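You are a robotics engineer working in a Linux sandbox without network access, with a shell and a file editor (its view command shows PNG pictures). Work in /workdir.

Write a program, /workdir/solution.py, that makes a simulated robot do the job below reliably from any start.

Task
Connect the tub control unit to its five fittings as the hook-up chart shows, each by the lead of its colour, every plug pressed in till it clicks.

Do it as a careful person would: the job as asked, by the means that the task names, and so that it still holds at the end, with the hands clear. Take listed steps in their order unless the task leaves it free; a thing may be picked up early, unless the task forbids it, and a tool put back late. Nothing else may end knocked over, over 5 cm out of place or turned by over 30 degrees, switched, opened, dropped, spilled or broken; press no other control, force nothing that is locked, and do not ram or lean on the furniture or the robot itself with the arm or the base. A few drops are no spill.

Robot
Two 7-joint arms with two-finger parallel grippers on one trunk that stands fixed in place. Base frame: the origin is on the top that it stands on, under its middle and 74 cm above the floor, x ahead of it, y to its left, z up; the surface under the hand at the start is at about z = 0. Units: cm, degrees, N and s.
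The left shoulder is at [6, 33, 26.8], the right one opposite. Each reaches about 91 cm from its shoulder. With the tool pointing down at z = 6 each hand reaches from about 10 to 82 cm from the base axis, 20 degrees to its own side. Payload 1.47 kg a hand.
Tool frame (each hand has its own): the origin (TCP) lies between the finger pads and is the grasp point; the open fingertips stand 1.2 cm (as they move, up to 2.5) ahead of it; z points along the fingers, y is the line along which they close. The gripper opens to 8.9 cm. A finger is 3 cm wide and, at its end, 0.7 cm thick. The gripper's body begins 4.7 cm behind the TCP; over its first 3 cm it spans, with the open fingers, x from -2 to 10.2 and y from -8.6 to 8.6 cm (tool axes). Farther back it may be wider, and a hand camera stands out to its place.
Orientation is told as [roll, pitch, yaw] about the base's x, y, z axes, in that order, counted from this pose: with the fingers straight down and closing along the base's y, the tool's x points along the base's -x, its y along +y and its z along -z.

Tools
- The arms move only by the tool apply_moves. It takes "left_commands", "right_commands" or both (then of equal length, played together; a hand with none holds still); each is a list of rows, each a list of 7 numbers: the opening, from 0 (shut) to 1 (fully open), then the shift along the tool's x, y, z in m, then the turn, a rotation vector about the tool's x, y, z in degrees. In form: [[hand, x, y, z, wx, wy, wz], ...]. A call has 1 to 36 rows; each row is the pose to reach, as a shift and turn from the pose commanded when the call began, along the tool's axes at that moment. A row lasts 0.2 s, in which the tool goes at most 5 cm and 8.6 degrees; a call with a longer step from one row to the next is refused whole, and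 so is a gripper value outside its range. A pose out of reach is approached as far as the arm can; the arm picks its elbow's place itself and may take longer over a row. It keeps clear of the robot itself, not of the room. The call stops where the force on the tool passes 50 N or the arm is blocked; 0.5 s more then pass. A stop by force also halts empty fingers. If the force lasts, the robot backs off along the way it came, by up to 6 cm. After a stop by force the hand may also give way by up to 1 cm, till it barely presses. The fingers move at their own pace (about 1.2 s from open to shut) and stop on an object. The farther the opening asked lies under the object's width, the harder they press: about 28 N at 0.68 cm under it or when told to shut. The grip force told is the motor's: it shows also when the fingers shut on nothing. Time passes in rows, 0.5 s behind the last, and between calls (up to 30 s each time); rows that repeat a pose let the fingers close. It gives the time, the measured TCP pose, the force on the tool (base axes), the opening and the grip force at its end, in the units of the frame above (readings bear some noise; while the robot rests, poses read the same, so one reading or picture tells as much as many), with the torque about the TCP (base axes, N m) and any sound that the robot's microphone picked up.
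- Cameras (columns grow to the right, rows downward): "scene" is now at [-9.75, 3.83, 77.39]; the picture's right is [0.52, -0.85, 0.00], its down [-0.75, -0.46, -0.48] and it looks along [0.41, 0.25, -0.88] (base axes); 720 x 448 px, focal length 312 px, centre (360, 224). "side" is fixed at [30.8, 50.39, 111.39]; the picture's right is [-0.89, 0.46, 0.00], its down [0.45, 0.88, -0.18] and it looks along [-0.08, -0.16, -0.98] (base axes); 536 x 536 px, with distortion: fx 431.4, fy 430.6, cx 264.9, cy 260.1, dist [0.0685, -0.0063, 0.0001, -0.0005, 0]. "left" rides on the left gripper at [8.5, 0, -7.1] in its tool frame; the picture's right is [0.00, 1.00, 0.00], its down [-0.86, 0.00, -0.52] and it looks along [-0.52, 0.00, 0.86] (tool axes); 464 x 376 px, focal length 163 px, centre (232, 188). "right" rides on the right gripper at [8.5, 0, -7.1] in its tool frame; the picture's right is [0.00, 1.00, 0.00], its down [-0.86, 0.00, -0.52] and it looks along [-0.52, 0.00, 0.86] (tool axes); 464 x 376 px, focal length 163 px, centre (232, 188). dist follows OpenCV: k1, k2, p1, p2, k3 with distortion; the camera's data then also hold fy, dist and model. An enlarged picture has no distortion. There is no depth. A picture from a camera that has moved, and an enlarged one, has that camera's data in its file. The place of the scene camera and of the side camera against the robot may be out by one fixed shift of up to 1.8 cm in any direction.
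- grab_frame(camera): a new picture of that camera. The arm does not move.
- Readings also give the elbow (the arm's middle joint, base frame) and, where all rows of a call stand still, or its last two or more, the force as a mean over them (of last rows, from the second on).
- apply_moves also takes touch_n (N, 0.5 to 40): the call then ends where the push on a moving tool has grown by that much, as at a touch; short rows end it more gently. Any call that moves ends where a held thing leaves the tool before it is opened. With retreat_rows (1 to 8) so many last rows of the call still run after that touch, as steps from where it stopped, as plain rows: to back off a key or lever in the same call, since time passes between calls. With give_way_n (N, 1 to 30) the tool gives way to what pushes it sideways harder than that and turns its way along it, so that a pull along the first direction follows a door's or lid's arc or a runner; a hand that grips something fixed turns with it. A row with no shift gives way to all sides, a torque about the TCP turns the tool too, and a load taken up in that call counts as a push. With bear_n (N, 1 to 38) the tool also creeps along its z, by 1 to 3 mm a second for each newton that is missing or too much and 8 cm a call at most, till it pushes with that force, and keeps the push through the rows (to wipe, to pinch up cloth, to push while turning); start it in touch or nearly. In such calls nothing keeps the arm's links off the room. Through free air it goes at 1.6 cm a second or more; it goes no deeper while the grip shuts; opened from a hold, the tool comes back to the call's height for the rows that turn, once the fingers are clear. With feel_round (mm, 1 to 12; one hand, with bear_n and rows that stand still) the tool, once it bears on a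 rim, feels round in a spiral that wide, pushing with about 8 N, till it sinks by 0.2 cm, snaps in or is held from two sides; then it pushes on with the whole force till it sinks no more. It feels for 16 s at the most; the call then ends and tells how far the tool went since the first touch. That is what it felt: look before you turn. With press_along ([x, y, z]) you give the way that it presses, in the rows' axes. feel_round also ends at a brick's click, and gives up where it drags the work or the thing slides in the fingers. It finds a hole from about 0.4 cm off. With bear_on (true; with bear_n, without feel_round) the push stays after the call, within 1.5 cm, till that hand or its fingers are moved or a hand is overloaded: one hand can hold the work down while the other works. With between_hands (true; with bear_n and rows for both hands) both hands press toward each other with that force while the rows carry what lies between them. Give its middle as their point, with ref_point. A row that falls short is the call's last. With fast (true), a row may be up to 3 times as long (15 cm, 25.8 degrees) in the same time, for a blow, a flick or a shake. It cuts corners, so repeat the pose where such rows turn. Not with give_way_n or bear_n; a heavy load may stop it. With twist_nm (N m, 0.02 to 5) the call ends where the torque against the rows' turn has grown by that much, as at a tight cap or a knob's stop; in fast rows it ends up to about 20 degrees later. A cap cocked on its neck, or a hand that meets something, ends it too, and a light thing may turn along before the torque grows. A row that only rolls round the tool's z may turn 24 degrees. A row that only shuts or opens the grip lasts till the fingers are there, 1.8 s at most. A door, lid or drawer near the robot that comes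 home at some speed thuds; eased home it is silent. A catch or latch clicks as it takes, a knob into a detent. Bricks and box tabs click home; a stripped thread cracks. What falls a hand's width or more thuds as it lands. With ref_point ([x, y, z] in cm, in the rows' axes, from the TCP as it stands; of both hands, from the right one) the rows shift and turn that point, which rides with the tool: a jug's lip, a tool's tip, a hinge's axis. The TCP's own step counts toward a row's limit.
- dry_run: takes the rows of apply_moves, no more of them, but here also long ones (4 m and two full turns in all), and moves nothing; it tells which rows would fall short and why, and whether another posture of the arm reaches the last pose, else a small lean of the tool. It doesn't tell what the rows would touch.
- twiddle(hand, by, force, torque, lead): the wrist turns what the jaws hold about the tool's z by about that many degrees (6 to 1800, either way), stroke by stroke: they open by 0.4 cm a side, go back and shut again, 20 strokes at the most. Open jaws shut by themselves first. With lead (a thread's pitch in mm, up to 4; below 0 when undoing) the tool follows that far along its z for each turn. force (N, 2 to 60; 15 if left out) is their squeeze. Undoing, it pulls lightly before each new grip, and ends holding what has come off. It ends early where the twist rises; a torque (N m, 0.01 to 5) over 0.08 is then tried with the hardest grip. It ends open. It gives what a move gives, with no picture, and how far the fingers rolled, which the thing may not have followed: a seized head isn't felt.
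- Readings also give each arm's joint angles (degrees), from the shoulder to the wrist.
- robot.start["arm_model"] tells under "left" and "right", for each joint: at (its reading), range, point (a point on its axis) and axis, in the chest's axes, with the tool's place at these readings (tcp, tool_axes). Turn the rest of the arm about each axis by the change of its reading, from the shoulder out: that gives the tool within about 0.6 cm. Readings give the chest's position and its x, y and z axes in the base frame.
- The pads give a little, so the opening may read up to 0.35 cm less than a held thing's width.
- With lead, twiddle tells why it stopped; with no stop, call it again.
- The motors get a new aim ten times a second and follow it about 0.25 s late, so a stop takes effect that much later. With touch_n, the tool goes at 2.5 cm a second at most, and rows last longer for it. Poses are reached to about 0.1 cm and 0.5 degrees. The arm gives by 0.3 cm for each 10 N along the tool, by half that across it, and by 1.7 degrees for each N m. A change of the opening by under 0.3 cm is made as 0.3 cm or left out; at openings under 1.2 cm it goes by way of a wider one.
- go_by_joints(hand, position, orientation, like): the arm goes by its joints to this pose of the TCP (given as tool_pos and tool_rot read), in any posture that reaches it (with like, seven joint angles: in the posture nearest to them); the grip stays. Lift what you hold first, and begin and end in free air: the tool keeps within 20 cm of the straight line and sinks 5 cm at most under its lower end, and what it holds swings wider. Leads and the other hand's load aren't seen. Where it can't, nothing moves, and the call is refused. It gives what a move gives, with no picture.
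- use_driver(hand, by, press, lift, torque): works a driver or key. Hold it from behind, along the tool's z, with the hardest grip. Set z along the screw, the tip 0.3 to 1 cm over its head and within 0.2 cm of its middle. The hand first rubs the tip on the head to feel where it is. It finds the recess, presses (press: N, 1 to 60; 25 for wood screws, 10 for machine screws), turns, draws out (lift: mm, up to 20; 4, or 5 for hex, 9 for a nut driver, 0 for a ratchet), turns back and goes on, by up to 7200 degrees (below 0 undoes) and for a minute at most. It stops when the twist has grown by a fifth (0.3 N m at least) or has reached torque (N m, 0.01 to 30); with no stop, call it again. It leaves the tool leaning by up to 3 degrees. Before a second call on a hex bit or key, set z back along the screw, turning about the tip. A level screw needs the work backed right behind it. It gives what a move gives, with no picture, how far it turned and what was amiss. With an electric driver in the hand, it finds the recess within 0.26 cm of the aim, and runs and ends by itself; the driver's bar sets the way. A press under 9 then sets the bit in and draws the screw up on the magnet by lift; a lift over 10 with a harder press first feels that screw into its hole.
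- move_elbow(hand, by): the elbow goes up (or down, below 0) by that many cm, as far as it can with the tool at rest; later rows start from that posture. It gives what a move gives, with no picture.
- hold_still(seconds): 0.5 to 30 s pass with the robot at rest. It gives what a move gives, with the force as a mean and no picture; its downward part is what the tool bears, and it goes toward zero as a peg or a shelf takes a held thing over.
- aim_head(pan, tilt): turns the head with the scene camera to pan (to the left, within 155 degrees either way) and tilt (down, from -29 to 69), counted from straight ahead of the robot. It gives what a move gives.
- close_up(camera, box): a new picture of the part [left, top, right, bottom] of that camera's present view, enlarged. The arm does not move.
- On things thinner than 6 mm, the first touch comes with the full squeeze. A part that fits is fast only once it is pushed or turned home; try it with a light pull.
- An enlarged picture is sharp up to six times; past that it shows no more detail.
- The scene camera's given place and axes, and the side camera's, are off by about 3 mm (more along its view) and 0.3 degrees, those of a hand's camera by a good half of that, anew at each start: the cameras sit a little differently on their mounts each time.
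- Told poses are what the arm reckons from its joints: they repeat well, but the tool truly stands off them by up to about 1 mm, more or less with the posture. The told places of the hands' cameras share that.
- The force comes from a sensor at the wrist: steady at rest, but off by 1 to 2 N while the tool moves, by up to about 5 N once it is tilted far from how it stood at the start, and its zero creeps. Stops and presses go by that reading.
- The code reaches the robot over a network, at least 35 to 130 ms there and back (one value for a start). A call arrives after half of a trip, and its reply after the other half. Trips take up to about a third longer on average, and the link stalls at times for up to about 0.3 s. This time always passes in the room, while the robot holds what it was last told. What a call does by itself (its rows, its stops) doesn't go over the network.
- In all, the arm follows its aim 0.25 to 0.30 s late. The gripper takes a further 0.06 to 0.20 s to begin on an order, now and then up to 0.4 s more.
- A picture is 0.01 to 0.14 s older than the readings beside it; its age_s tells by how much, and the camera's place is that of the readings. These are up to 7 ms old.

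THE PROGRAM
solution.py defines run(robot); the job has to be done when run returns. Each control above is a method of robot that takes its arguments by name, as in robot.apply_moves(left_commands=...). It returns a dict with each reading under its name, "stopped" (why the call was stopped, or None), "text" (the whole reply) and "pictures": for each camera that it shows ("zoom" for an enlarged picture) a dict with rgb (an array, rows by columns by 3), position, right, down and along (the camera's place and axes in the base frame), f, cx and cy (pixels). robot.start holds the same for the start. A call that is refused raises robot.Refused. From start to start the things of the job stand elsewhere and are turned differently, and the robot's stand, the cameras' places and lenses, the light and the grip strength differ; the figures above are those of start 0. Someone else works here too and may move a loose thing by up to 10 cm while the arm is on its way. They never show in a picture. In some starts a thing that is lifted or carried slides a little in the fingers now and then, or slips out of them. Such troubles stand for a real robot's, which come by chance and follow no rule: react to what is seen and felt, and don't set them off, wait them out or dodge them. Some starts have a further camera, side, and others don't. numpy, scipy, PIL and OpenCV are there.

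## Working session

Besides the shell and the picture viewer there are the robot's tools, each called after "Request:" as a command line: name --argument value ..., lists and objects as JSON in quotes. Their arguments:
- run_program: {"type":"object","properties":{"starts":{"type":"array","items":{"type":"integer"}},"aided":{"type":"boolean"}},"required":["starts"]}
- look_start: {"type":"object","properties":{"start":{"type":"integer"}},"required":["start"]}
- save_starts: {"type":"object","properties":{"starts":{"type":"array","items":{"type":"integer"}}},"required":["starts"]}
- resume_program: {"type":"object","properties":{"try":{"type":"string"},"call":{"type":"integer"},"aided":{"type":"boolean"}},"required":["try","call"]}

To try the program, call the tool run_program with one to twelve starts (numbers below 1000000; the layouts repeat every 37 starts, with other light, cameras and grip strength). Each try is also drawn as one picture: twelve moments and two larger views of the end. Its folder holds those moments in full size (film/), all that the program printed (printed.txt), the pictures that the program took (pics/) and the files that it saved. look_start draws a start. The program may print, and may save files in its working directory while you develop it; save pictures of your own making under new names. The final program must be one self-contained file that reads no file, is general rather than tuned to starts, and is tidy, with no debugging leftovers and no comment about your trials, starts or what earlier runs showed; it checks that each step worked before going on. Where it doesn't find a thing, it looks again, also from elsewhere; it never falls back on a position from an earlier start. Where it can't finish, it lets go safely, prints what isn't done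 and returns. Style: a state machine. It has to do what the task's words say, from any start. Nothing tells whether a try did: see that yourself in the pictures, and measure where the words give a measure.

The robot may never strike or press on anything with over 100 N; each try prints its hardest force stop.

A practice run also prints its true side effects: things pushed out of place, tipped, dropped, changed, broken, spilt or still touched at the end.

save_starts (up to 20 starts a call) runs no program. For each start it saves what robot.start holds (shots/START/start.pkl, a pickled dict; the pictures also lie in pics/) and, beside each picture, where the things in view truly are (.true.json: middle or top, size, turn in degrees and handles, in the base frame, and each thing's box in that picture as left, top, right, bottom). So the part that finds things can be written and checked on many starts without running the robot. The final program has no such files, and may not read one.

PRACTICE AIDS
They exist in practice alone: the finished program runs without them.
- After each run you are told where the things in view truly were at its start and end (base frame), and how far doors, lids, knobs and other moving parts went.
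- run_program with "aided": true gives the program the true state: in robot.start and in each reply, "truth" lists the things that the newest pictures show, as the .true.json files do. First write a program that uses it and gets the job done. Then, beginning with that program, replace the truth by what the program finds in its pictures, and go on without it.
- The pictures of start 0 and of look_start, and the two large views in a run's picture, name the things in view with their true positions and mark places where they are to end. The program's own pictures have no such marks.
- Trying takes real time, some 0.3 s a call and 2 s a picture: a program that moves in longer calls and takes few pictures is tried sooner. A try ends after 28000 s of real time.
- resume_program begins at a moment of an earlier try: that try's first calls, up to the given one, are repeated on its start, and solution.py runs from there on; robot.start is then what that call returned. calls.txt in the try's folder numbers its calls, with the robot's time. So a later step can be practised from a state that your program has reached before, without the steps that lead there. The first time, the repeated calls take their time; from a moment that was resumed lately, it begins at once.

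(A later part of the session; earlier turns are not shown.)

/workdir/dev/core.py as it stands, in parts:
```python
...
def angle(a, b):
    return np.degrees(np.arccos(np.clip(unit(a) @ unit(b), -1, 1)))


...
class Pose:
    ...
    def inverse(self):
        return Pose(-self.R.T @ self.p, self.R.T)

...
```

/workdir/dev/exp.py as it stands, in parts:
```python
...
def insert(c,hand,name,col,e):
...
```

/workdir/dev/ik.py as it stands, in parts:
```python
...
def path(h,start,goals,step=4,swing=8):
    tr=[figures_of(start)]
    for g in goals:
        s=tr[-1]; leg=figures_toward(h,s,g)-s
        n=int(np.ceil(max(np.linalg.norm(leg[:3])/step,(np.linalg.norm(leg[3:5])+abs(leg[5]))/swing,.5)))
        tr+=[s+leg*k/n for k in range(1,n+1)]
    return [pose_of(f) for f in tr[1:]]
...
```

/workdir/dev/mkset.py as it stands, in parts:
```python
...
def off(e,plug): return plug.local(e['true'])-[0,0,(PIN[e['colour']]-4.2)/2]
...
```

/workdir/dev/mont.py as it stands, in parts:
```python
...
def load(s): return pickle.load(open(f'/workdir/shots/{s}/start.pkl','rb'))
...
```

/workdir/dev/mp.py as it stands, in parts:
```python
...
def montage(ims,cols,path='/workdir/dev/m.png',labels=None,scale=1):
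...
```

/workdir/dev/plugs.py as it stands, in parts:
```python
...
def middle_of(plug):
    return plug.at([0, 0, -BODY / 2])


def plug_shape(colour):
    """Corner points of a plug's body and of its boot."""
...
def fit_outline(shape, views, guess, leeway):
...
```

```bash
cd /workdir; cat dev/harness.py; cat solution.py; cat dev/mock.py; cat dev/mkset.py; cat dev/ed.py; cat dev/lg.sh; cat dev/vd.py
```

```text
"""Practice harness: logs, checkpoints, overlays."""
import sys,pickle,time,os,traceback,re
import job
from job import *
from dbg import *
LAY=pickle.load(open('/workdir/dev/layouts.pkl','rb'))
class Proxy:
    def __init__(s,robot,n=0): s.__dict__.update(r=robot,n=n,Refused=robot.Refused,start=robot.start,log=open('log.txt','w'),last=None,truth=None)
    def __getattr__(s,name):
        f=getattr(s.r,name)
        def call(**kw):
            s.n+=1
            try: rep=f(**kw)
            except s.Refused as e:
                print(s.n,name,'REFUSED',e,file=s.log,flush=True); raise
            if rep.get('truth'): s.truth=rep['truth']
            line='%d %s'%(s.n,name)
            if 't' in rep and 'left_tool_pos' in rep:
                hs=[h for h in HANDS if h+'_commands' in kw or kw.get('hand')==h]
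                line+=' t%.1f'%rep['t']
                for h in hs:
                    line+=' | %s n%d p%s F%s w%.2f q%s'%(h[0],len(kw.get(h+'_commands',[])),np.round(rep[h+'_tool_pos'],2).tolist(),np.round(rep.get(h+'_mean force',rep[h+'_wrist_force']),1).tolist(),rep[h+'_gripper_width'],[round(x) for x in rep[h+'_joint angles']])
            ex=[l[:260] for l in extra(rep) if l.strip() and not l.startswith(('picture','Picture'))] if name not in('grab_frame','close_up','move_elbow') else []
            print(line,' '.join(ex).replace('\n',' '),file=s.log,flush=True)
            return rep
        return call
def vs_truth(P,colour,plug):
    if not P.truth: return ''
    T=[t for t in (P.truth if isinstance(P.truth,list) else P.truth['things']) if t['name']==colour+' plug']
    if not T: return ''
    c=plug.at([0,0,(PIN[colour]-4.2)/2]); t=min(T,key=lambda t:np.linalg.norm(c-t['centre']))
    return 'TRUE-mine %s yaw %s tilt %s (mine %.0f)'%(plug.local(t['centre'])-plug.local(c),t.get('yaw'),t.get('tilt'),angle(plug.z,-UP))
def setup(robot,resume=None):
    N=0
    if resume:
        st=pickle.load(open(resume,'rb')); N=st['n']
        robot.start['pictures']=st['body']['lens']
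    P=Proxy(robot,N); J=Job(P); state='survey'
    if resume:
        J.__dict__.update(st['job']); J.body.__dict__.update(st['body']); state=st['state']
        if 'left_tool_pos' in robot.start: J.body.state=robot.start
    D={'pics':[]}; T0=time.time()
    def say(*a): print('   #',*a,file=P.log,flush=True)
    J.__dict__['say']=say
    def checkpoint(state):
        b={k:v for k,v in J.body.__dict__.items() if k!='robot'}
        b['state']={k:v for k,v in b['state'].items() if k not in('pictures','truth')}
        os.makedirs('ck',exist_ok=True)
        pickle.dump(dict(n=P.n,state=state,body=b,job={k:v for k,v in J.__dict__.items() if k!='body' and not callable(v)}),open('ck/%d.pkl'%P.n,'wb'))
    def wrap_state(name):
        f=getattr(J,name)
        def g():
            checkpoint(name); say('[%d t%.0f r%.0f]'%(P.n,J.body.state['t'],time.time()-T0),name,J.todo[0][0] if J.todo else '')
            try: return f()
            except Setback as e:
                print('   # SETBACK',e,file=P.log,flush=True); raise
        J.__dict__[name]=g
    for name in STATES:
        if hasattr(J,name): wrap_state(name)
    fit0=job.fit_plug
    def fit(colour,pictures,guess,leeway,*a,**k):
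        plug,q=fit0(colour,pictures,guess,leeway,*a,**k)
        who=sys._getframe(1).f_code.co_name
        d=guess.inverse()*plug
        print('   # fit',len(D['pics']),who,colour,'q%.2f'%q,'mid',middle_of(plug),'ax',plug.z,'wide %.0f'%bearing(plug.y),'d',middle_of(d)+[0,0,1.5],Rotation.from_matrix(d.R).as_rotvec(degrees=True).round(0),vs_truth(P,colour,plug),file=P.log,flush=True)
        for p in pictures: D['pics'].append(('%d %s %.2f'%(P.n,who[:8],q),p,None,plug,colour,guess))
        return plug,q
    job.fit_plug=fit
    return J,P,D,state
STATES=['survey','read_chart','pick','take','let_hang','plug_port','plug_fitting','unplug','recover','finish','inspect','give_up']
def start_number():
    return int(re.search(r'start(\d+)',os.path.basename(os.getcwd())).group(1))
def true_chart(J,n=None):
    t=[t for t in LAY[(start_number() if n is None else n)%37] if t['name']=='hook-up chart']
    c,yaw=(t[0]['centre'],t[0]['yaw']) if t else ([60,30,13.4],-90)
    f=heading(yaw-90); n=f*np.cos(np.radians(27))+UP*np.sin(np.radians(27))
    J.chart=Pose(np.array(c)+f*2.2,frame(n,heading(yaw)))
    J.todo=sorted([('blue',1,'KEYPAD'),('red',2,'DRAIN'),('green',3,'LEVEL'),('yellow',4,'LIGHT'),('orange',5,'HEAT')],key=lambda r:ORDER.index(r[2]))
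def go(robot,resume=None,patch=None):
    J,P,D,state=setup(robot,resume)
    if patch: patch(J,P,D)
    try: J.run(state)
    except Exception: traceback.print_exc(file=sys.stdout)
    finally:
        save('D',D); print('END n',P.n,'t',J.body.state['t'],'seated',list(J.seated))
import sys
sys.path.insert(0,'/workdir/dev')
from harness import *
def patch(J,P,D):
    def read_chart():
        b=J.body
        b.move('left',viewpoint([35,33,55],[60,30,23],[1,0,0])); D['chart']=b.look('left')
        D['scene']=P.grab_frame(camera='scene')['pictures']['scene']
        true_chart(J); return 'choose'
    J.read_chart=read_chart
    f=J.plug_fitting
    def plug_fitting():
        r=f(); D['pics'].append(('board '+J.colour,J.body.look_at('right',np.array([[14,10,8],[30,50,16],[14,50,8],[30,10,12]]),0))); return r
    J.plug_fitting=plug_fitting
def run(robot): go(robot,None,patch)
"""Kinematic mock of the robot: checks reach, joint limits and cord span of the job's paths."""
import sys,types,pickle
sys.path.insert(0,'/workdir/dev')
import job
from harness import *
from ik import K,fk,jac,track
from lib import truth_plugs
class Refused(Exception): pass
class Mock:
    Refused=Refused
    def __init__(s):
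        s.start=pickle.load(open('/workdir/shots/0/start.pkl','rb'))
        s.q={h:np.array(s.start[h+'_joint angles'],float) for h in HANDS}; s.cmd={h:fk(h,s.q[h]) for h in HANDS}
        s.w={h:8.88 for h in HANDS}; s.t=0; s.J=None; s.verbose=True; s.flags=[]
    def reply(s,text=''):
        r=dict(t=s.t,stopped=None,text=text)
        for h in HANDS:
            T=fk(h,s.q[h]); r[h+'_tool_pos']=T.p; r[h+'_tool_rot']=Rotation.from_matrix(T.R@TOOL_DOWN.T).as_euler('xyz',degrees=True)
            r[h+'_joint angles']=s.q[h]; r[h+'_wrist_force']=np.zeros(3); r[h+'_gripper_width']=s.w[h]
        return r
    def apply_moves(s,**kw):
        line=''; P={}
        for h in HANDS:
            rows=kw.get(h+'_commands')
            if not rows: continue
            P[h]=[s.cmd[h].nudged(np.r_[np.array(r[1:4])*100,r[4:]]) for r in rows]
            Q=track(h,s.q[h],P[h]); rng=K[h].rng; m=np.minimum(Q-rng[:,0],rng[:,1]-Q); m[:,3]=np.minimum(Q[:,3]-28,184-Q[:,3])
            step=np.abs(np.diff(np.r_[s.q[h][None],Q],axis=0)).max()
            s.q[h]=Q[-1]; s.cmd[h]=P[h][-1]; s.w[h]=rows[-1][0]*8.88 if rows[-1][0] else s.width(h)
            i=np.unravel_index(m.argmin(),m.shape)
            line+=' | %s %s q%s'%(h[0],P[h][-1].p.round().astype(int),Q[-1].round().astype(int))
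            if m.min()<4: line+=' LIMIT j%d %.0f'%(i[1]+1,Q[i]); s.flags.append('%s j%d %.0f'%(h,i[1]+1,Q[i]))
            if step>30: line+=' STEP %.0f'%step
            n=len(rows)
        s.t+=0.2*n+0.6
        J=s.J; ends=[]
        for h,hold in J.held.items(): ends.append([(T*hold.pose).at([0,0,-BODY-BOOT-2]) for T in P.get(h,[s.cmd[h]]*n)])
        if J.todo and J.port in J.seated and len(ends)==1 and 'right' in J.held: ends.append([J.socket(J.port).at([0,0,BODY+BOOT+2])]*n)
        if len(ends)==2: sp=np.linalg.norm(np.subtract(*ends),axis=1); line+=' span %.0f end %.0f'%(sp.max(),sp[-1]); s.flags+=['span %.0f'%sp.max()]*int(sp.max()>27)
        if len(P)==2: line+=' tcps %.0f'%min(np.linalg.norm(a.p-b.p) for a,b in zip(*P.values()))
        pts=gripper_points(3)
        room=min(distance_to([chart_solid(J.chart)],T.at(pts)).min() for h in P for T in P[h])
        if room<2: line+=' CHART %.1f'%room; s.flags.append('chart %.1f'%room)
        if s.verbose and n>3: print('   ',line)
        return s.reply('heard: snap' if 'bear_n' not in kw and n==3 and J.held else '')
    def width(s,h): return 1.7 if s.J.colour=='blue' and (h=='right' or s.wide) else 1.5
    def hold_still(s,seconds): s.t+=seconds; return s.reply()
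    def dry_run(s,**kw):
        (k,rows),=kw.items(); h=k.split('_')[0]
        from ik import path
        Q=track(h,s.q[h],path(h,s.cmd[h],[s.cmd[h].nudged(np.r_[np.array(r[1:4])*100,r[4:]]) for r in rows])); rng=K[h].rng
        return s.reply('fall short' if np.minimum(Q-rng[:,0],rng[:,1]-Q).min()<0 or Q[:,3].min()<22 else '')
    def go_by_joints(s,hand,position,orientation,like):
        R=Rotation.from_euler('xyz',orientation,degrees=True).as_matrix()@TOOL_DOWN
        s.q[hand],e=K[hand].ik(np.array(position),R,like); s.cmd[hand]=Pose(position,R); s.t+=2
        if s.verbose: print('     joints',hand[0],np.round(position),s.q[hand].round(),'%.1f'%e)
        return s.reply()
    def move_elbow(s,hand,by):
        q=s.q[hand]
        for _ in range(60):
            a,B,J,P=jac(hand,q); n=np.linalg.svd(J)[2][-1]*2
            z=[jac(hand,q+k*n)[3][3][2] for k in (-1,0,1)]; k=np.argmax(z)-1
            if k==0: break
            q=track(hand,q+k*n,[s.cmd[hand]])[-1]
        s.q[hand]=q; return s.reply()
def make(n,wide=False,verbose=True):
    R=Mock(); R.wide=wide; R.verbose=verbose; J=Job(R); R.J=J; J.board=board_pose(20.55,30,5.4,0); true_chart(J,n); b=J.body
    pic=lambda hand,*a:types.SimpleNamespace(pose=Pose(b.pose(hand).at(LENS),np.eye(3)))
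    b.look=b.look_at=pic
    job.fit_plug=lambda c,p,g,l:(g,0.95)
    J.still_view=lambda taker,middle:(pic(taker),middle,-UP)
    J.lying_plugs=lambda picture:[(0.9,plug_pose(F-p*1.5,p,np.cross(UP,p))) for F,p in truth_plugs({'truth':LAY[n]},J.colour)]
    J.clutter=lambda *a:0
    J.refine=lambda hand,plug,grip:plug
    for name in STATES:
        if hasattr(J,name):
            def g(f=getattr(J,name),name=name):
                if verbose: print(name,J.todo[0][0] if J.todo else '',round(R.t))
                R.flags.append(name); return f()
            setattr(J,name,g)
    return R,J
if __name__=='__main__' and sys.argv[1]=='all':
    for n in range(*map(int,sys.argv[2:])):
        R,J=make(n,n%2,False); J.run('choose'); out=[]; k=-1
        for f in R.flags:
            if f in STATES: st=f; k+=f=='pick'
            else: out.append('%s/%s:%s'%('rbgoy'[min(k,4)],st,f))
        print(n,[int(J.station(h)[1]) for h in HANDS],list(dict.fromkeys(out))[:8])
elif __name__=='__main__':
    R,J=make(int(sys.argv[1])); J.todo=[t for t in J.todo if t[0][0] in sys.argv[2]]; J.run('choose')
"""Collects the fits of some runs with their truths."""
import sys,pickle,re,glob
sys.path.insert(0,'/workdir/dev')
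from job import *
def collect(run):
    D=pickle.load(open(run+'/D.pkl','rb'))['pics']; out=[]; seen=set()
    for l in open(run+'/log.txt'):
        m=re.match(r'\s+# fit (\d+) (\S+) (\w+) q(\S+) .*?(?:TRUE-mine \[(.*?)\] yaw (\S+) tilt (\S+).*)?$',l)
        if not m: continue
        i=int(m[1]); d=D[i]; who=m[2]; col=m[3]
        if id(d[1]) in seen: continue
        seen.add(id(d[1]))
        pics=[d[1]]+([D[i+1][1]] if who in('pick','see_hanging','locate') else [])
        true=d[3].at(np.array([0,0,(PIN[col]-4.2)/2])+np.array(m[5].split(),float)) if m[5] else None
        out.append(dict(run=run.split('/')[-1],i=i,call=int(d[0].split()[0]),who=who,colour=col,pics=pics,guess=d[5],fit=d[3],q=float(m[4]),true=true,yaw=m[6],tilt=m[7]))
    return out
def off(e,plug): return plug.local(e['true'])-[0,0,(PIN[e['colour']]-4.2)/2]
if __name__=='__main__':
    S=[e for r in sorted(glob.glob('/workdir/runs/%s_start*'%sys.argv[1])) for e in collect(r)]
    pickle.dump(S,open('/workdir/dev/set%s.pkl'%sys.argv[1],'wb')); print(len(S))
class Ed:
    def __init__(s,p): s.p='/workdir/dev/'+p; s.s=open(s.p).read()
    def rep(s,a,b):
        assert s.s.count(a)==1,(s.s.count(a),a); s.s=s.s.replace(a,b); return s
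    def between(s,a,b,new):
        i=s.s.index(a); j=s.s.index(b,i) if b else len(s.s); s.s=s.s[:i]+new+s.s[j:]; return s
    def save(s): open(s.p,'w').write(s.s)
#!/bin/bash
# lg.sh run from to [width]
awk -v a=$2 -v b=$3 '{ if ($1 ~ /^[0-9]+$/) n=$1; if (n>=a && n<=b) print }' /workdir/runs/$1/log.txt | grep -v "close_up\|grab_frame\|move_elbow" | sed 's/apply_moves/mv/; s/, /,/g; s/  */ /g; s/stopped in row.*changed by as much.*/TOUCH/; s/ hand out of reach,approached as far as the arm can//' | cut -c1-${4:-170}
import sys,pickle
sys.path.insert(0,'/workdir/dev')
from plugs import *
from dbg import *
from mp import montage
D=pickle.load(open(sys.argv[1]+'/D.pkl','rb'))['pics']
idx=list(map(int,sys.argv[3:])) or range(len(D))
ims=[]
for i in idx:
    d=D[i]
    if len(d)<4: ims.append(d[1].rgb if hasattr(d[1],'rgb') else d[1])
    else: ims.append(overlay(d[1],max((colour_mask(d[1],d[4],k) for k in (0,1)),key=lambda m:overlap(d[1],m,d[3],plug_shape(d[4]))),d[3],plug_shape(d[4])))
cols=int(sys.argv[2])
montage(ims,cols,labels=['%d:%s'%(i,D[i][0]) for i in idx],scale=min(1,3.2/cols))
```

```bash
cd /workdir; cat dev/dbg.py dev/mp.py; python3 - <<'E'
import sys,pickle
sys.path.insert(0,'dev')
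from mkset import *
S=pickle.load(open('dev/set028.pkl','rb'))
from collections import Counter
print(Counter((e['who'],e['colour']) for e in S))
for c in SHADES:
    print(c,[round(e['q'],2) for e in S if e['colour']==c and e['who'] not in('pick','see_hanging')])
E
```

```text
import pickle,numpy as np
np.set_printoptions(suppress=True,precision=2,linewidth=170)
def show(b,h,tag=''):
    L=b.state
    print(tag,h[0],'t',L['t'],'p',L[h+'_tool_pos'],'r',L[h+'_tool_rot'],'F',L.get(h+'_mean force',L[h+'_wrist_force']),'w',L[h+'_gripper_width'],'q',[round(x) for x in L[h+'_joint angles']],'stop',L['stopped'])
def extra(rep):
    return [l for l in rep['text'].split('\n') if not l.startswith(('t:','left_','right_','chest','head pan','left joints','right joints'))]
def save(name,obj): pickle.dump(obj,open(name+'.pkl','wb'))
import cv2
def overlay(picture,mask,plug,shape):
    im=picture.rgb.copy()
    cv2.drawContours(im,cv2.findContours(mask,cv2.RETR_LIST,cv2.CHAIN_APPROX_NONE)[0],-1,(255,255,255),1)
    if plug is not None:
        for part in shape:
            hull=cv2.convexHull(picture.project(plug.at(part)).astype(np.float32))
            cv2.polylines(im,[np.int32(hull*16)],True,(255,0,255),1,cv2.LINE_AA,4)
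    return im
import re
def short(t):
    if 'every row' in t: return 'OK'
    m=re.search(r'row ([\d, ]+) \(row \d+: (.*?); short by ([\d.]+) cm and ([\d.]+) degrees(.*)',t)
    if not m: return t[:150]
    why=m.group(2); why='oth' if 'other arm' in why else 'body' if 'body' in why else 'str' if 'stretched' in why else 'self' if 'itself' in why else why[:25]
    tail='AP' if 'another posture' in m.group(5) else 'ln' if 'tool turned' in m.group(5) else '--'
    return '%s:%s%.0f/%.0f%s'%(m.group(1).replace(', ',''),why,float(m.group(3)),float(m.group(4)),tail)
import pickle,sys,numpy as np,cv2
from PIL import Image
def montage(ims,cols,path='/workdir/dev/m.png',labels=None,scale=1):
    ims=[cv2.resize(i,None,fx=scale,fy=scale,interpolation=cv2.INTER_AREA if scale<1 else cv2.INTER_CUBIC) if scale!=1 else i.copy() for i in ims]
    h=max(i.shape[0] for i in ims); w=max(i.shape[1] for i in ims)
    rows=(len(ims)+cols-1)//cols
    M=np.zeros((rows*h,cols*w,3),np.uint8)
    for k,i in enumerate(ims):
        if i.ndim==2: i=np.dstack([i]*3)
        i=np.ascontiguousarray(i)
        cv2.putText(i,str(labels[k] if labels is not None else k),(4,16),0,0.55,(255,0,255),2)
        M[k//cols*h:k//cols*h+i.shape[0],k%cols*w:k%cols*w+i.shape[1]]=i
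    Image.fromarray(M).save(path)
if __name__=='__main__':
    P=pickle.load(open(sys.argv[1]+'/pics.pkl','rb'))
    idx=list(map(int,sys.argv[3:])) or list(range(len(P)))
    montage([P[i]['rgb'] for i in idx],int(sys.argv[2]),labels=idx)
Counter({('has_slid', 'orange'): 51, ('see_hanging', 'orange'): 50, ('has_slid', 'green'): 48, ('has_slid', 'red'): 43, ('has_slid', 'blue'): 40, ('see_hanging', 'green'): 21, ('see_hanging', 'red'): 17, ('see_hanging', 'blue'): 16, ('see_hanging', 'yellow'): 14, ('has_slid', 'yellow'): 14, ('pick', 'red'): 8, ('pick', 'blue'): 8, ('pick', 'green'): 8, ('pick', 'orange'): 8, ('pick', 'yellow'): 2})
red [0.93, 0.93, 0.93, 0.92, 0.93, 0.93, 0.93, 0.91, 0.93, 0.93, 0.93, 0.92, 0.9, 0.93, 0.93, 0.91, 0.92, 0.93, 0.92, 0.92, 0.91, 0.93, 0.89, 0.92, 0.93, 0.91, 0.93, 0.93, 0.93, 0.93, 0.91, 0.92, 0.89, 0.93, 0.92, 0.91, 0.93, 0.9, 0.93, 0.92, 0.91, 0.92, 0.93]
orange [0.89, 0.87, 0.81, 0.92, 0.82, 0.86, 0.83, 0.82, 0.92, 0.83, 0.81, 0.71, 0.72, 0.89, 0.87, 0.79, 0.87, 0.86, 0.88, 0.85, 0.83, 0.9, 0.77, 0.79, 0.7, 0.73, 0.8, 0.75, 0.91, 0.84, 0.84, 0.91, 0.9, 0.9, 0.88, 0.67, 0.72, 0.74, 0.58, 0.28, 0.4, 0.29, 0.34, 0.88, 0.6, 0.45, 0.33, 0.66, 0.66, 0.54, 0.57]
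yellow [0.53, 0.52, 0.54, 0.54, 0.55, 0.53, 0.58, 0.42, 0.44, 0.39, 0.48, 0.51, 0.48, 0.45]
green [0.93, 0.91, 0.93, 0.94, 0.93, 0.88, 0.9, 0.89, 0.87, 0.91, 0.88, 0.91, 0.89, 0.91, 0.93, 0.93, 0.91, 0.9, 0.93, 0.93, 0.93, 0.91, 0.91, 0.86, 0.89, 0.92, 0.93, 0.93, 0.92, 0.92, 0.93, 0.94, 0.92, 0.91, 0.92, 0.79, 0.94, 0.88, 0.91, 0.9, 0.93, 0.93, 0.93, 0.91, 0.88, 0.88, 0.93, 0.87]
blue [0.94, 0.92, 0.91, 0.94, 0.91, 0.91, 0.85, 0.91, 0.94, 0.92, 0.9, 0.93, 0.93, 0.93, 0.94, 0.92, 0.94, 0.93, 0.94, 0.93, 0.79, 0.94, 0.92, 0.94, 0.94, 0.93, 0.93, 0.93, 0.94, 0.94, 0.92, 0.93, 0.93, 0.94, 0.94, 0.93, 0.88, 0.92, 0.94, 0.9]
```

```bash
cd /workdir; cat > dev/t2.py <<'E'
import sys,pickle
sys.path.insert(0,'dev')
from mkset import *
from dbg import *
from mp import montage
S=pickle.load(open('dev/set028.pkl','rb'))
E=[e for e in S if e['who']=='has_slid' and e['colour']=='orange']
E=sorted(E,key=lambda e:e['q'])
Y=[e for e in S if e['who']=='has_slid' and e['colour']=='yellow']
L=E[:6]+E[12:40:7]+Y[::3]
ims=[]
for e in L:
    im=e['pics'][0].rgb
    ims.append(im)
montage(ims,5,labels=['%s %d %.2f'%(e['run'][4:],e['call'],e['q']) for e in L],scale=0.7)
E
python3 dev/t2.py
```

```text
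(no output)
```

View /workdir/dev/m.png

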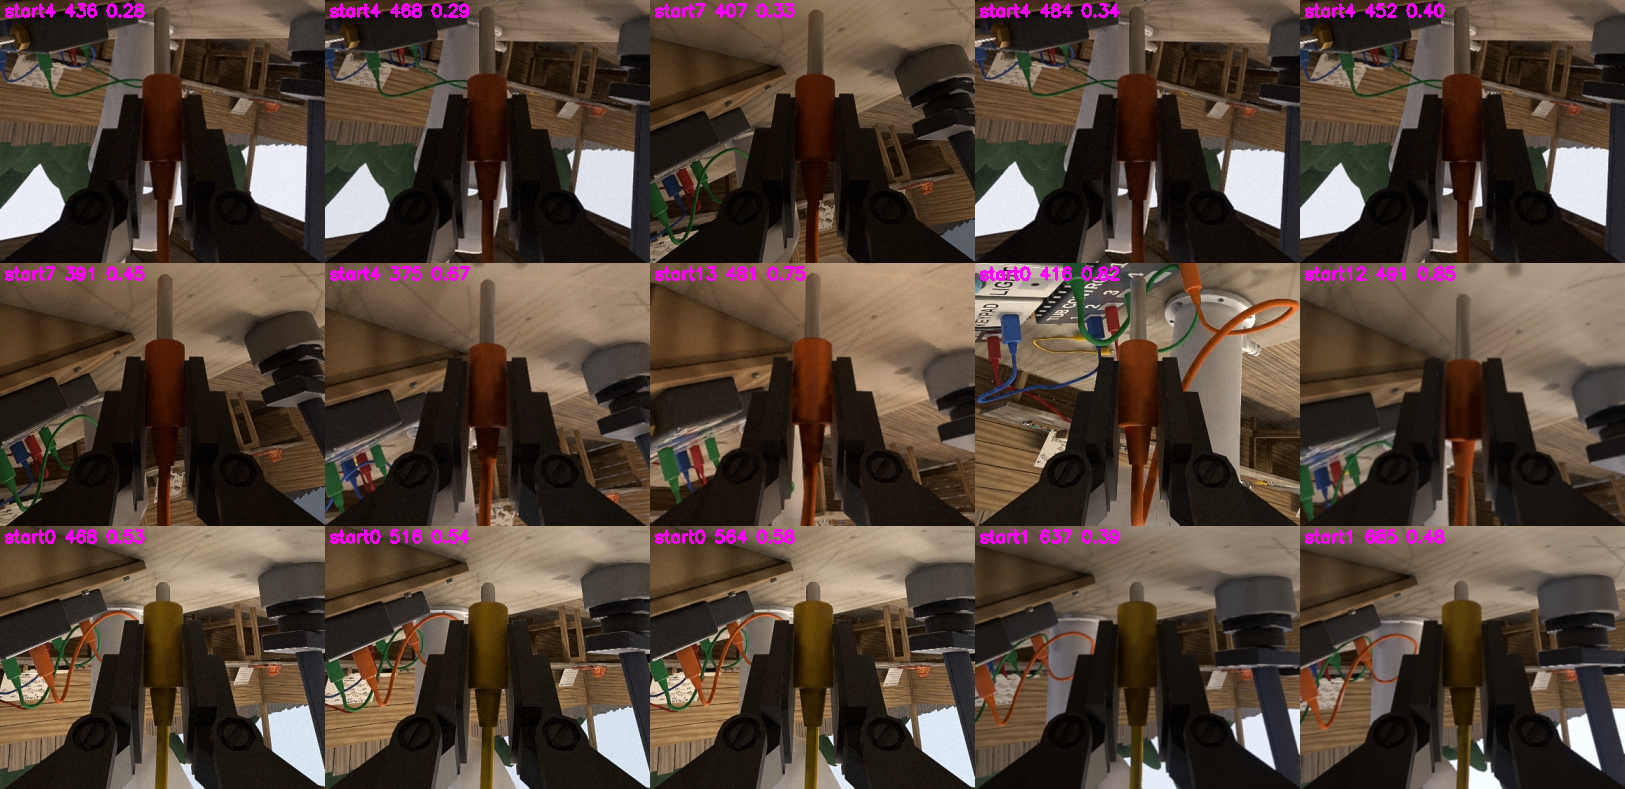

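```bash
cd /workdir; cat > dev/t2.py <<'E'
import sys,pickle,time
sys.path.insert(0,'dev')
from mkset import *
from dbg import *
from mp import montage
S=pickle.load(open('dev/set028.pkl','rb'))
def mask2(picture,low,high,saturation,floor,blur):
    smooth = cv2.GaussianBlur(picture.rgb.astype(np.float32) / 255, (0, 0), blur + picture.f / 1500)
    hue, sat, value = cv2.split(cv2.cvtColor(smooth, cv2.COLOR_RGB2HSV))
    return (((hue - low) % 360 < high - low) & (sat > saturation) & (value * sat > floor)).astype(np.uint8)
for col,rng in (('orange',(-2,28)),('yellow',(24,62))):
    E=[e for e in S if e['who']=='has_slid' and e['colour']==col]
    E=[e for e in E if np.abs(off(e,e['guess'])).max()<0.3]
    for sat in (0.55,0.62,0.68,0.74,0.8):
      for floor in (0.018,0.04):
        qs=[];errs=[]
        for e in E[::2]:
            p=e['pics'][0]
            plug,q=fit_outline(plug_shape(col),[(p,mask2(p,*rng,sat,floor,0.8))],e['guess'],[0.8,0.01,0.8,0.1,8,0.1])
            qs.append(q); errs.append(np.abs(off(e,plug)))
        print(col,sat,floor,len(qs),'q min %.2f p20 %.2f med %.2f'%(min(qs),np.percentile(qs,20),np.median(qs)),'err med',np.median(errs,0),'max',np.max(errs,0))
E
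python3 dev/t2.py
```

```text
orange 0.55 0.018 20 q min 0.41 p20 0.54 med 0.79 err med [1.43 0.04 0.39] max [4.96 0.16 5.83]
orange 0.55 0.04 20 q min 0.30 p20 0.69 med 0.79 err med [1.41 0.03 0.24] max [5.29 0.12 5.69]
orange 0.62 0.018 20 q min 0.47 p20 0.67 med 0.85 err med [0.59 0.03 0.23] max [4.08 0.13 4.16]
orange 0.62 0.04 20 q min 0.45 p20 0.78 med 0.85 err med [0.57 0.04 0.22] max [4.06 0.13 3.99]
orange 0.68 0.018 20 q min 0.67 p20 0.83 med 0.87 err med [0.43 0.04 0.18] max [2.28 0.12 0.8 ]
orange 0.68 0.04 20 q min 0.81 p20 0.84 med 0.87 err med [0.31 0.04 0.13] max [1.04 0.12 0.56]
orange 0.74 0.018 20 q min 0.85 p20 0.87 med 0.90 err med [0.25 0.04 0.04] max [0.51 0.12 0.29]
orange 0.74 0.04 20 q min 0.85 p20 0.87 med 0.90 err med [0.25 0.04 0.04] max [0.51 0.12 0.29]
orange 0.8 0.018 20 q min 0.85 p20 0.89 med 0.91 err med [0.34 0.03 0.04] max [0.61 0.13 0.26]
orange 0.8 0.04 20 q min 0.85 p20 0.89 med 0.91 err med [0.34 0.03 0.04] max [0.61 0.13 0.26]
yellow 0.55 0.018 7 q min 0.84 p20 0.84 med 0.85 err med [0.57 0.04 0.12] max [1.17 0.09 0.24]
yellow 0.55 0.04 7 q min 0.86 p20 0.86 med 0.87 err med [0.33 0.04 0.1 ] max [0.65 0.07 0.21]
yellow 0.62 0.018 7 q min 0.90 p20 0.91 med 0.91 err med [0.1  0.03 0.01] max [0.21 0.07 0.09]
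yellow 0.62 0.04 7 q min 0.91 p20 0.91 med 0.91 err med [0.12 0.03 0.01] max [0.21 0.07 0.09]
yellow 0.68 0.018 7 q min 0.91 p20 0.91 med 0.92 err med [0.27 0.04 0.05] max [0.38 0.07 0.1 ]
yellow 0.68 0.04 7 q min 0.91 p20 0.91 med 0.92 err med [0.27 0.04 0.05] max [0.38 0.07 0.1 ]
yellow 0.74 0.018 7 q min 0.91 p20 0.92 med 0.92 err med [0.42 0.03 0.08] max [0.46 0.07 0.14]
yellow 0.74 0.04 7 q min 0.91 p20 0.92 med 0.92 err med [0.42 0.03 0.08] max [0.46 0.07 0.14]
yellow 0.8 0.018 7 q min 0.91 p20 0.91 med 0.91 err med [0.55 0.03 0.09] max [0.62 0.07 0.19]
yellow 0.8 0.04 7 q min 0.91 p20 0.91 med 0.91 err med [0.55 0.03 0.09] max [0.62 0.07 0.19]
```

```bash
cd /workdir; for r in runs/028_start*; do echo == $r; grep -h "SETBACK\|# \[" $r/log.txt | awk '/SETBACK/{print prev, $0} {prev=$0}' | sed 's/ *# //g' | grep -v "yellow\|take orangeSETBACK the plug does not" | cut -c1-140; done
```

```text
== runs/028_start0
== runs/028_start1
[72 t118 r381] plug_port redSETBACK the plug has slid in the fingers
[319 t551 r2195] plug_port greenSETBACK the plug has slid in the right hand
[348 t604 r2412] plug_port greenSETBACK the plug has slid in the right hand
[363 t642 r2590] take greenSETBACK the hanging plug was not seen well enough
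[395 t680 r2744] plug_port greenSETBACK the plug has slid in the right hand
== runs/028_start10
[381 t667 r2490] take orangeSETBACK the hanging plug was not seen well enough
[392 t677 r2522] take orangeSETBACK the hanging plug was not seen well enough
[424 t722 r2693] take orangeSETBACK stopped in row 4 (left hand): the force on the tool passed its limit at 64 N (the readings are from afte
[426 t723 r2701] take orangeSETBACK the hanging plug was not seen well enough
[440 t742 r2778] take orangeSETBACK the hanging plug was not seen well enough
== runs/028_start12
[280 t495 r1880] plug_port greenSETBACK the plug has slid in the right hand
== runs/028_start13
[454 t760 r2837] take orangeSETBACK the hanging plug was not seen well enough
== runs/028_start17
[377 t697 r2584] plug_port orangeSETBACK the plug did not click
[405 t737 r2818] plug_port orangeSETBACK the plug has slid in the fingers
[415 t763 r2926] take orangeSETBACK a pose was out of reach
[429 t778 r2980] take orangeSETBACK a pose was out of reach
[443 t791 r3032] take orangeSETBACK a pose was out of reach
[457 t805 r3083] take orangeSETBACK a pose was out of reach
[471 t818 r3129] take orangeSETBACK a pose was out of reach
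== runs/028_start4
[391 t670 r2543] plug_port orangeSETBACK the plug has slid in the right hand
== runs/028_start7
```

```bash
cd /workdir; python3 - <<'E'
import sys,pickle
sys.path.insert(0,'dev')
from mkset import *
from dbg import *
S=pickle.load(open('dev/set028.pkl','rb'))
for e in S:
    if e['who']=='has_slid' and e['true'] is not None:
        g=off(e,e['guess']); f=off(e,e['fit'])
        d=e['guess'].inverse()*e['fit']; dd=middle_of(d)+[0,0,1.5]
        if (np.abs(g).max()>0.25 or np.abs(dd).max()>0.4) and e['colour'] not in('yellow',) and e['q']>0.6: print(e['run'][4:],e['call'],e['i'],e['colour'],e['q'],'true-guess',g,'fit-guess',dd,'rot %.0f'%angle(e['guess'].z,e['fit'].z))
E
```

```text
start0 195 42 blue 0.91 true-guess [-0.   -0.06  0.46] fit-guess [ 0.08 -0.02  0.36] rot 1
start0 297 67 green 0.94 true-guess [ 0.1  -0.04  0.28] fit-guess [0.02 0.04 0.28] rot 2
start0 387 83 orange 0.87 true-guess [-0.2   0.   -0.05] fit-guess [ 0.57 -0.   -0.11] rot 26
start0 416 92 orange 0.82 true-guess [-0.08 -0.01 -0.06] fit-guess [ 0.53  0.03 -0.26] rot 3
start1 433 104 green 0.93 true-guess [ 0.12 -0.02  0.27] fit-guess [-0.02  0.01  0.34] rot 7
start1 524 120 orange 0.83 true-guess [-0.09  0.03 -0.06] fit-guess [ 0.43 -0.01 -0.24] rot 3
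start1 532 123 orange 0.82 true-guess [-0.17 -0.01 -0.01] fit-guess [ 0.53  0.01 -0.24] rot 1
start10 378 83 orange 0.71 true-guess [-1.66 -0.04 -0.78] fit-guess [ 0.33  0.05 -1.18] rot 4
start10 421 92 orange 0.72 true-guess [-1.34 -0.02 -0.32] fit-guess [ 0.81 -0.01 -0.82] rot 26
start12 52 4 red 0.92 true-guess [ 0.03 -0.04  0.02] fit-guess [-0.46  0.    0.11] rot 1
start12 406 91 orange 0.87 true-guess [-1.19 -0.01 -0.43] fit-guess [-0.74  0.06 -0.55] rot 1
start12 423 96 orange 0.79 true-guess [-1.07 -0.02 -0.42] fit-guess [-0.49  0.08 -0.53] rot 10
start12 440 101 orange 0.87 true-guess [-1.17  0.01 -0.48] fit-guess [-0.69  0.07 -0.55] rot 7
start12 457 106 orange 0.86 true-guess [-1.04 -0.01 -0.49] fit-guess [-0.69  0.06 -0.51] rot 10
start12 474 111 orange 0.88 true-guess [-1.03  0.04 -0.37] fit-guess [-0.88  0.04 -0.41] rot 0
start12 491 116 orange 0.85 true-guess [-1.2   0.05 -0.47] fit-guess [-0.77  0.07 -0.52] rot 7
start12 508 121 orange 0.83 true-guess [-1.04 -0.01 -0.42] fit-guess [-0.7   0.08 -0.41] rot 0
start13 80 12 red 0.91 true-guess [ 0.04 -0.04  0.26] fit-guess [-0.12 -0.05  0.3 ] rot 2
start13 193 45 blue 0.94 true-guess [-0.02 -0.08  0.27] fit-guess [-0.01 -0.15  0.13] rot 5
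start13 388 83 orange 0.77 true-guess [ 0.03  0.04 -0.05] fit-guess [ 1.15  0.   -0.33] rot 1
start13 404 88 orange 0.79 true-guess [-0.04  0.    0.04] fit-guess [ 1.03 -0.01 -0.31] rot 1
start13 420 93 orange 0.7 true-guess [-0.09 -0.01  0.04] fit-guess [ 1.69 -0.   -0.21] rot 2
start13 436 98 orange 0.73 true-guess [0.03 0.04 0.02] fit-guess [ 1.45  0.   -0.42] rot 1
start13 452 103 orange 0.8 true-guess [-0.04 -0.06  0.05] fit-guess [ 1.   -0.02 -0.25] rot 1
start13 481 110 orange 0.75 true-guess [-0.08  0.03  0.06] fit-guess [ 1.22 -0.   -0.37] rot 1
start17 259 56 green 0.91 true-guess [ 0.04 -0.03 -0.03] fit-guess [-0.41 -0.03  0.11] rot 2
start17 286 64 green 0.79 true-guess [ 0.02 -0.02  0.11] fit-guess [ 0.61  0.02 -0.1 ] rot 2
start17 407 92 orange 0.9 true-guess [0.07 0.04 0.1 ] fit-guess [ 0.45 -0.   -0.07] rot 10
start17 408 95 orange 0.9 true-guess [ 0.04 -0.04 -0.32] fit-guess [ 0.09  0.01 -0.35] rot 1
start4 375 83 orange 0.67 true-guess [-0.58 -0.    0.03] fit-guess [ 0.82 -0.01 -0.46] rot 1
start4 399 91 orange 0.74 true-guess [-0.27  0.06  0.04] fit-guess [ 0.82 -0.03 -0.34] rot 0
start7 179 42 blue 0.92 true-guess [0.12 0.02 0.28] fit-guess [0.18 0.04 0.26] rot 0
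start7 423 98 orange 0.66 true-guess [-0.1   0.    0.01] fit-guess [ 2.22  0.05 -0.65] rot 33
start7 439 103 orange 0.66 true-guess [-0.18  0.01  0.02] fit-guess [ 2.34  0.02 -0.68] rot 34
```

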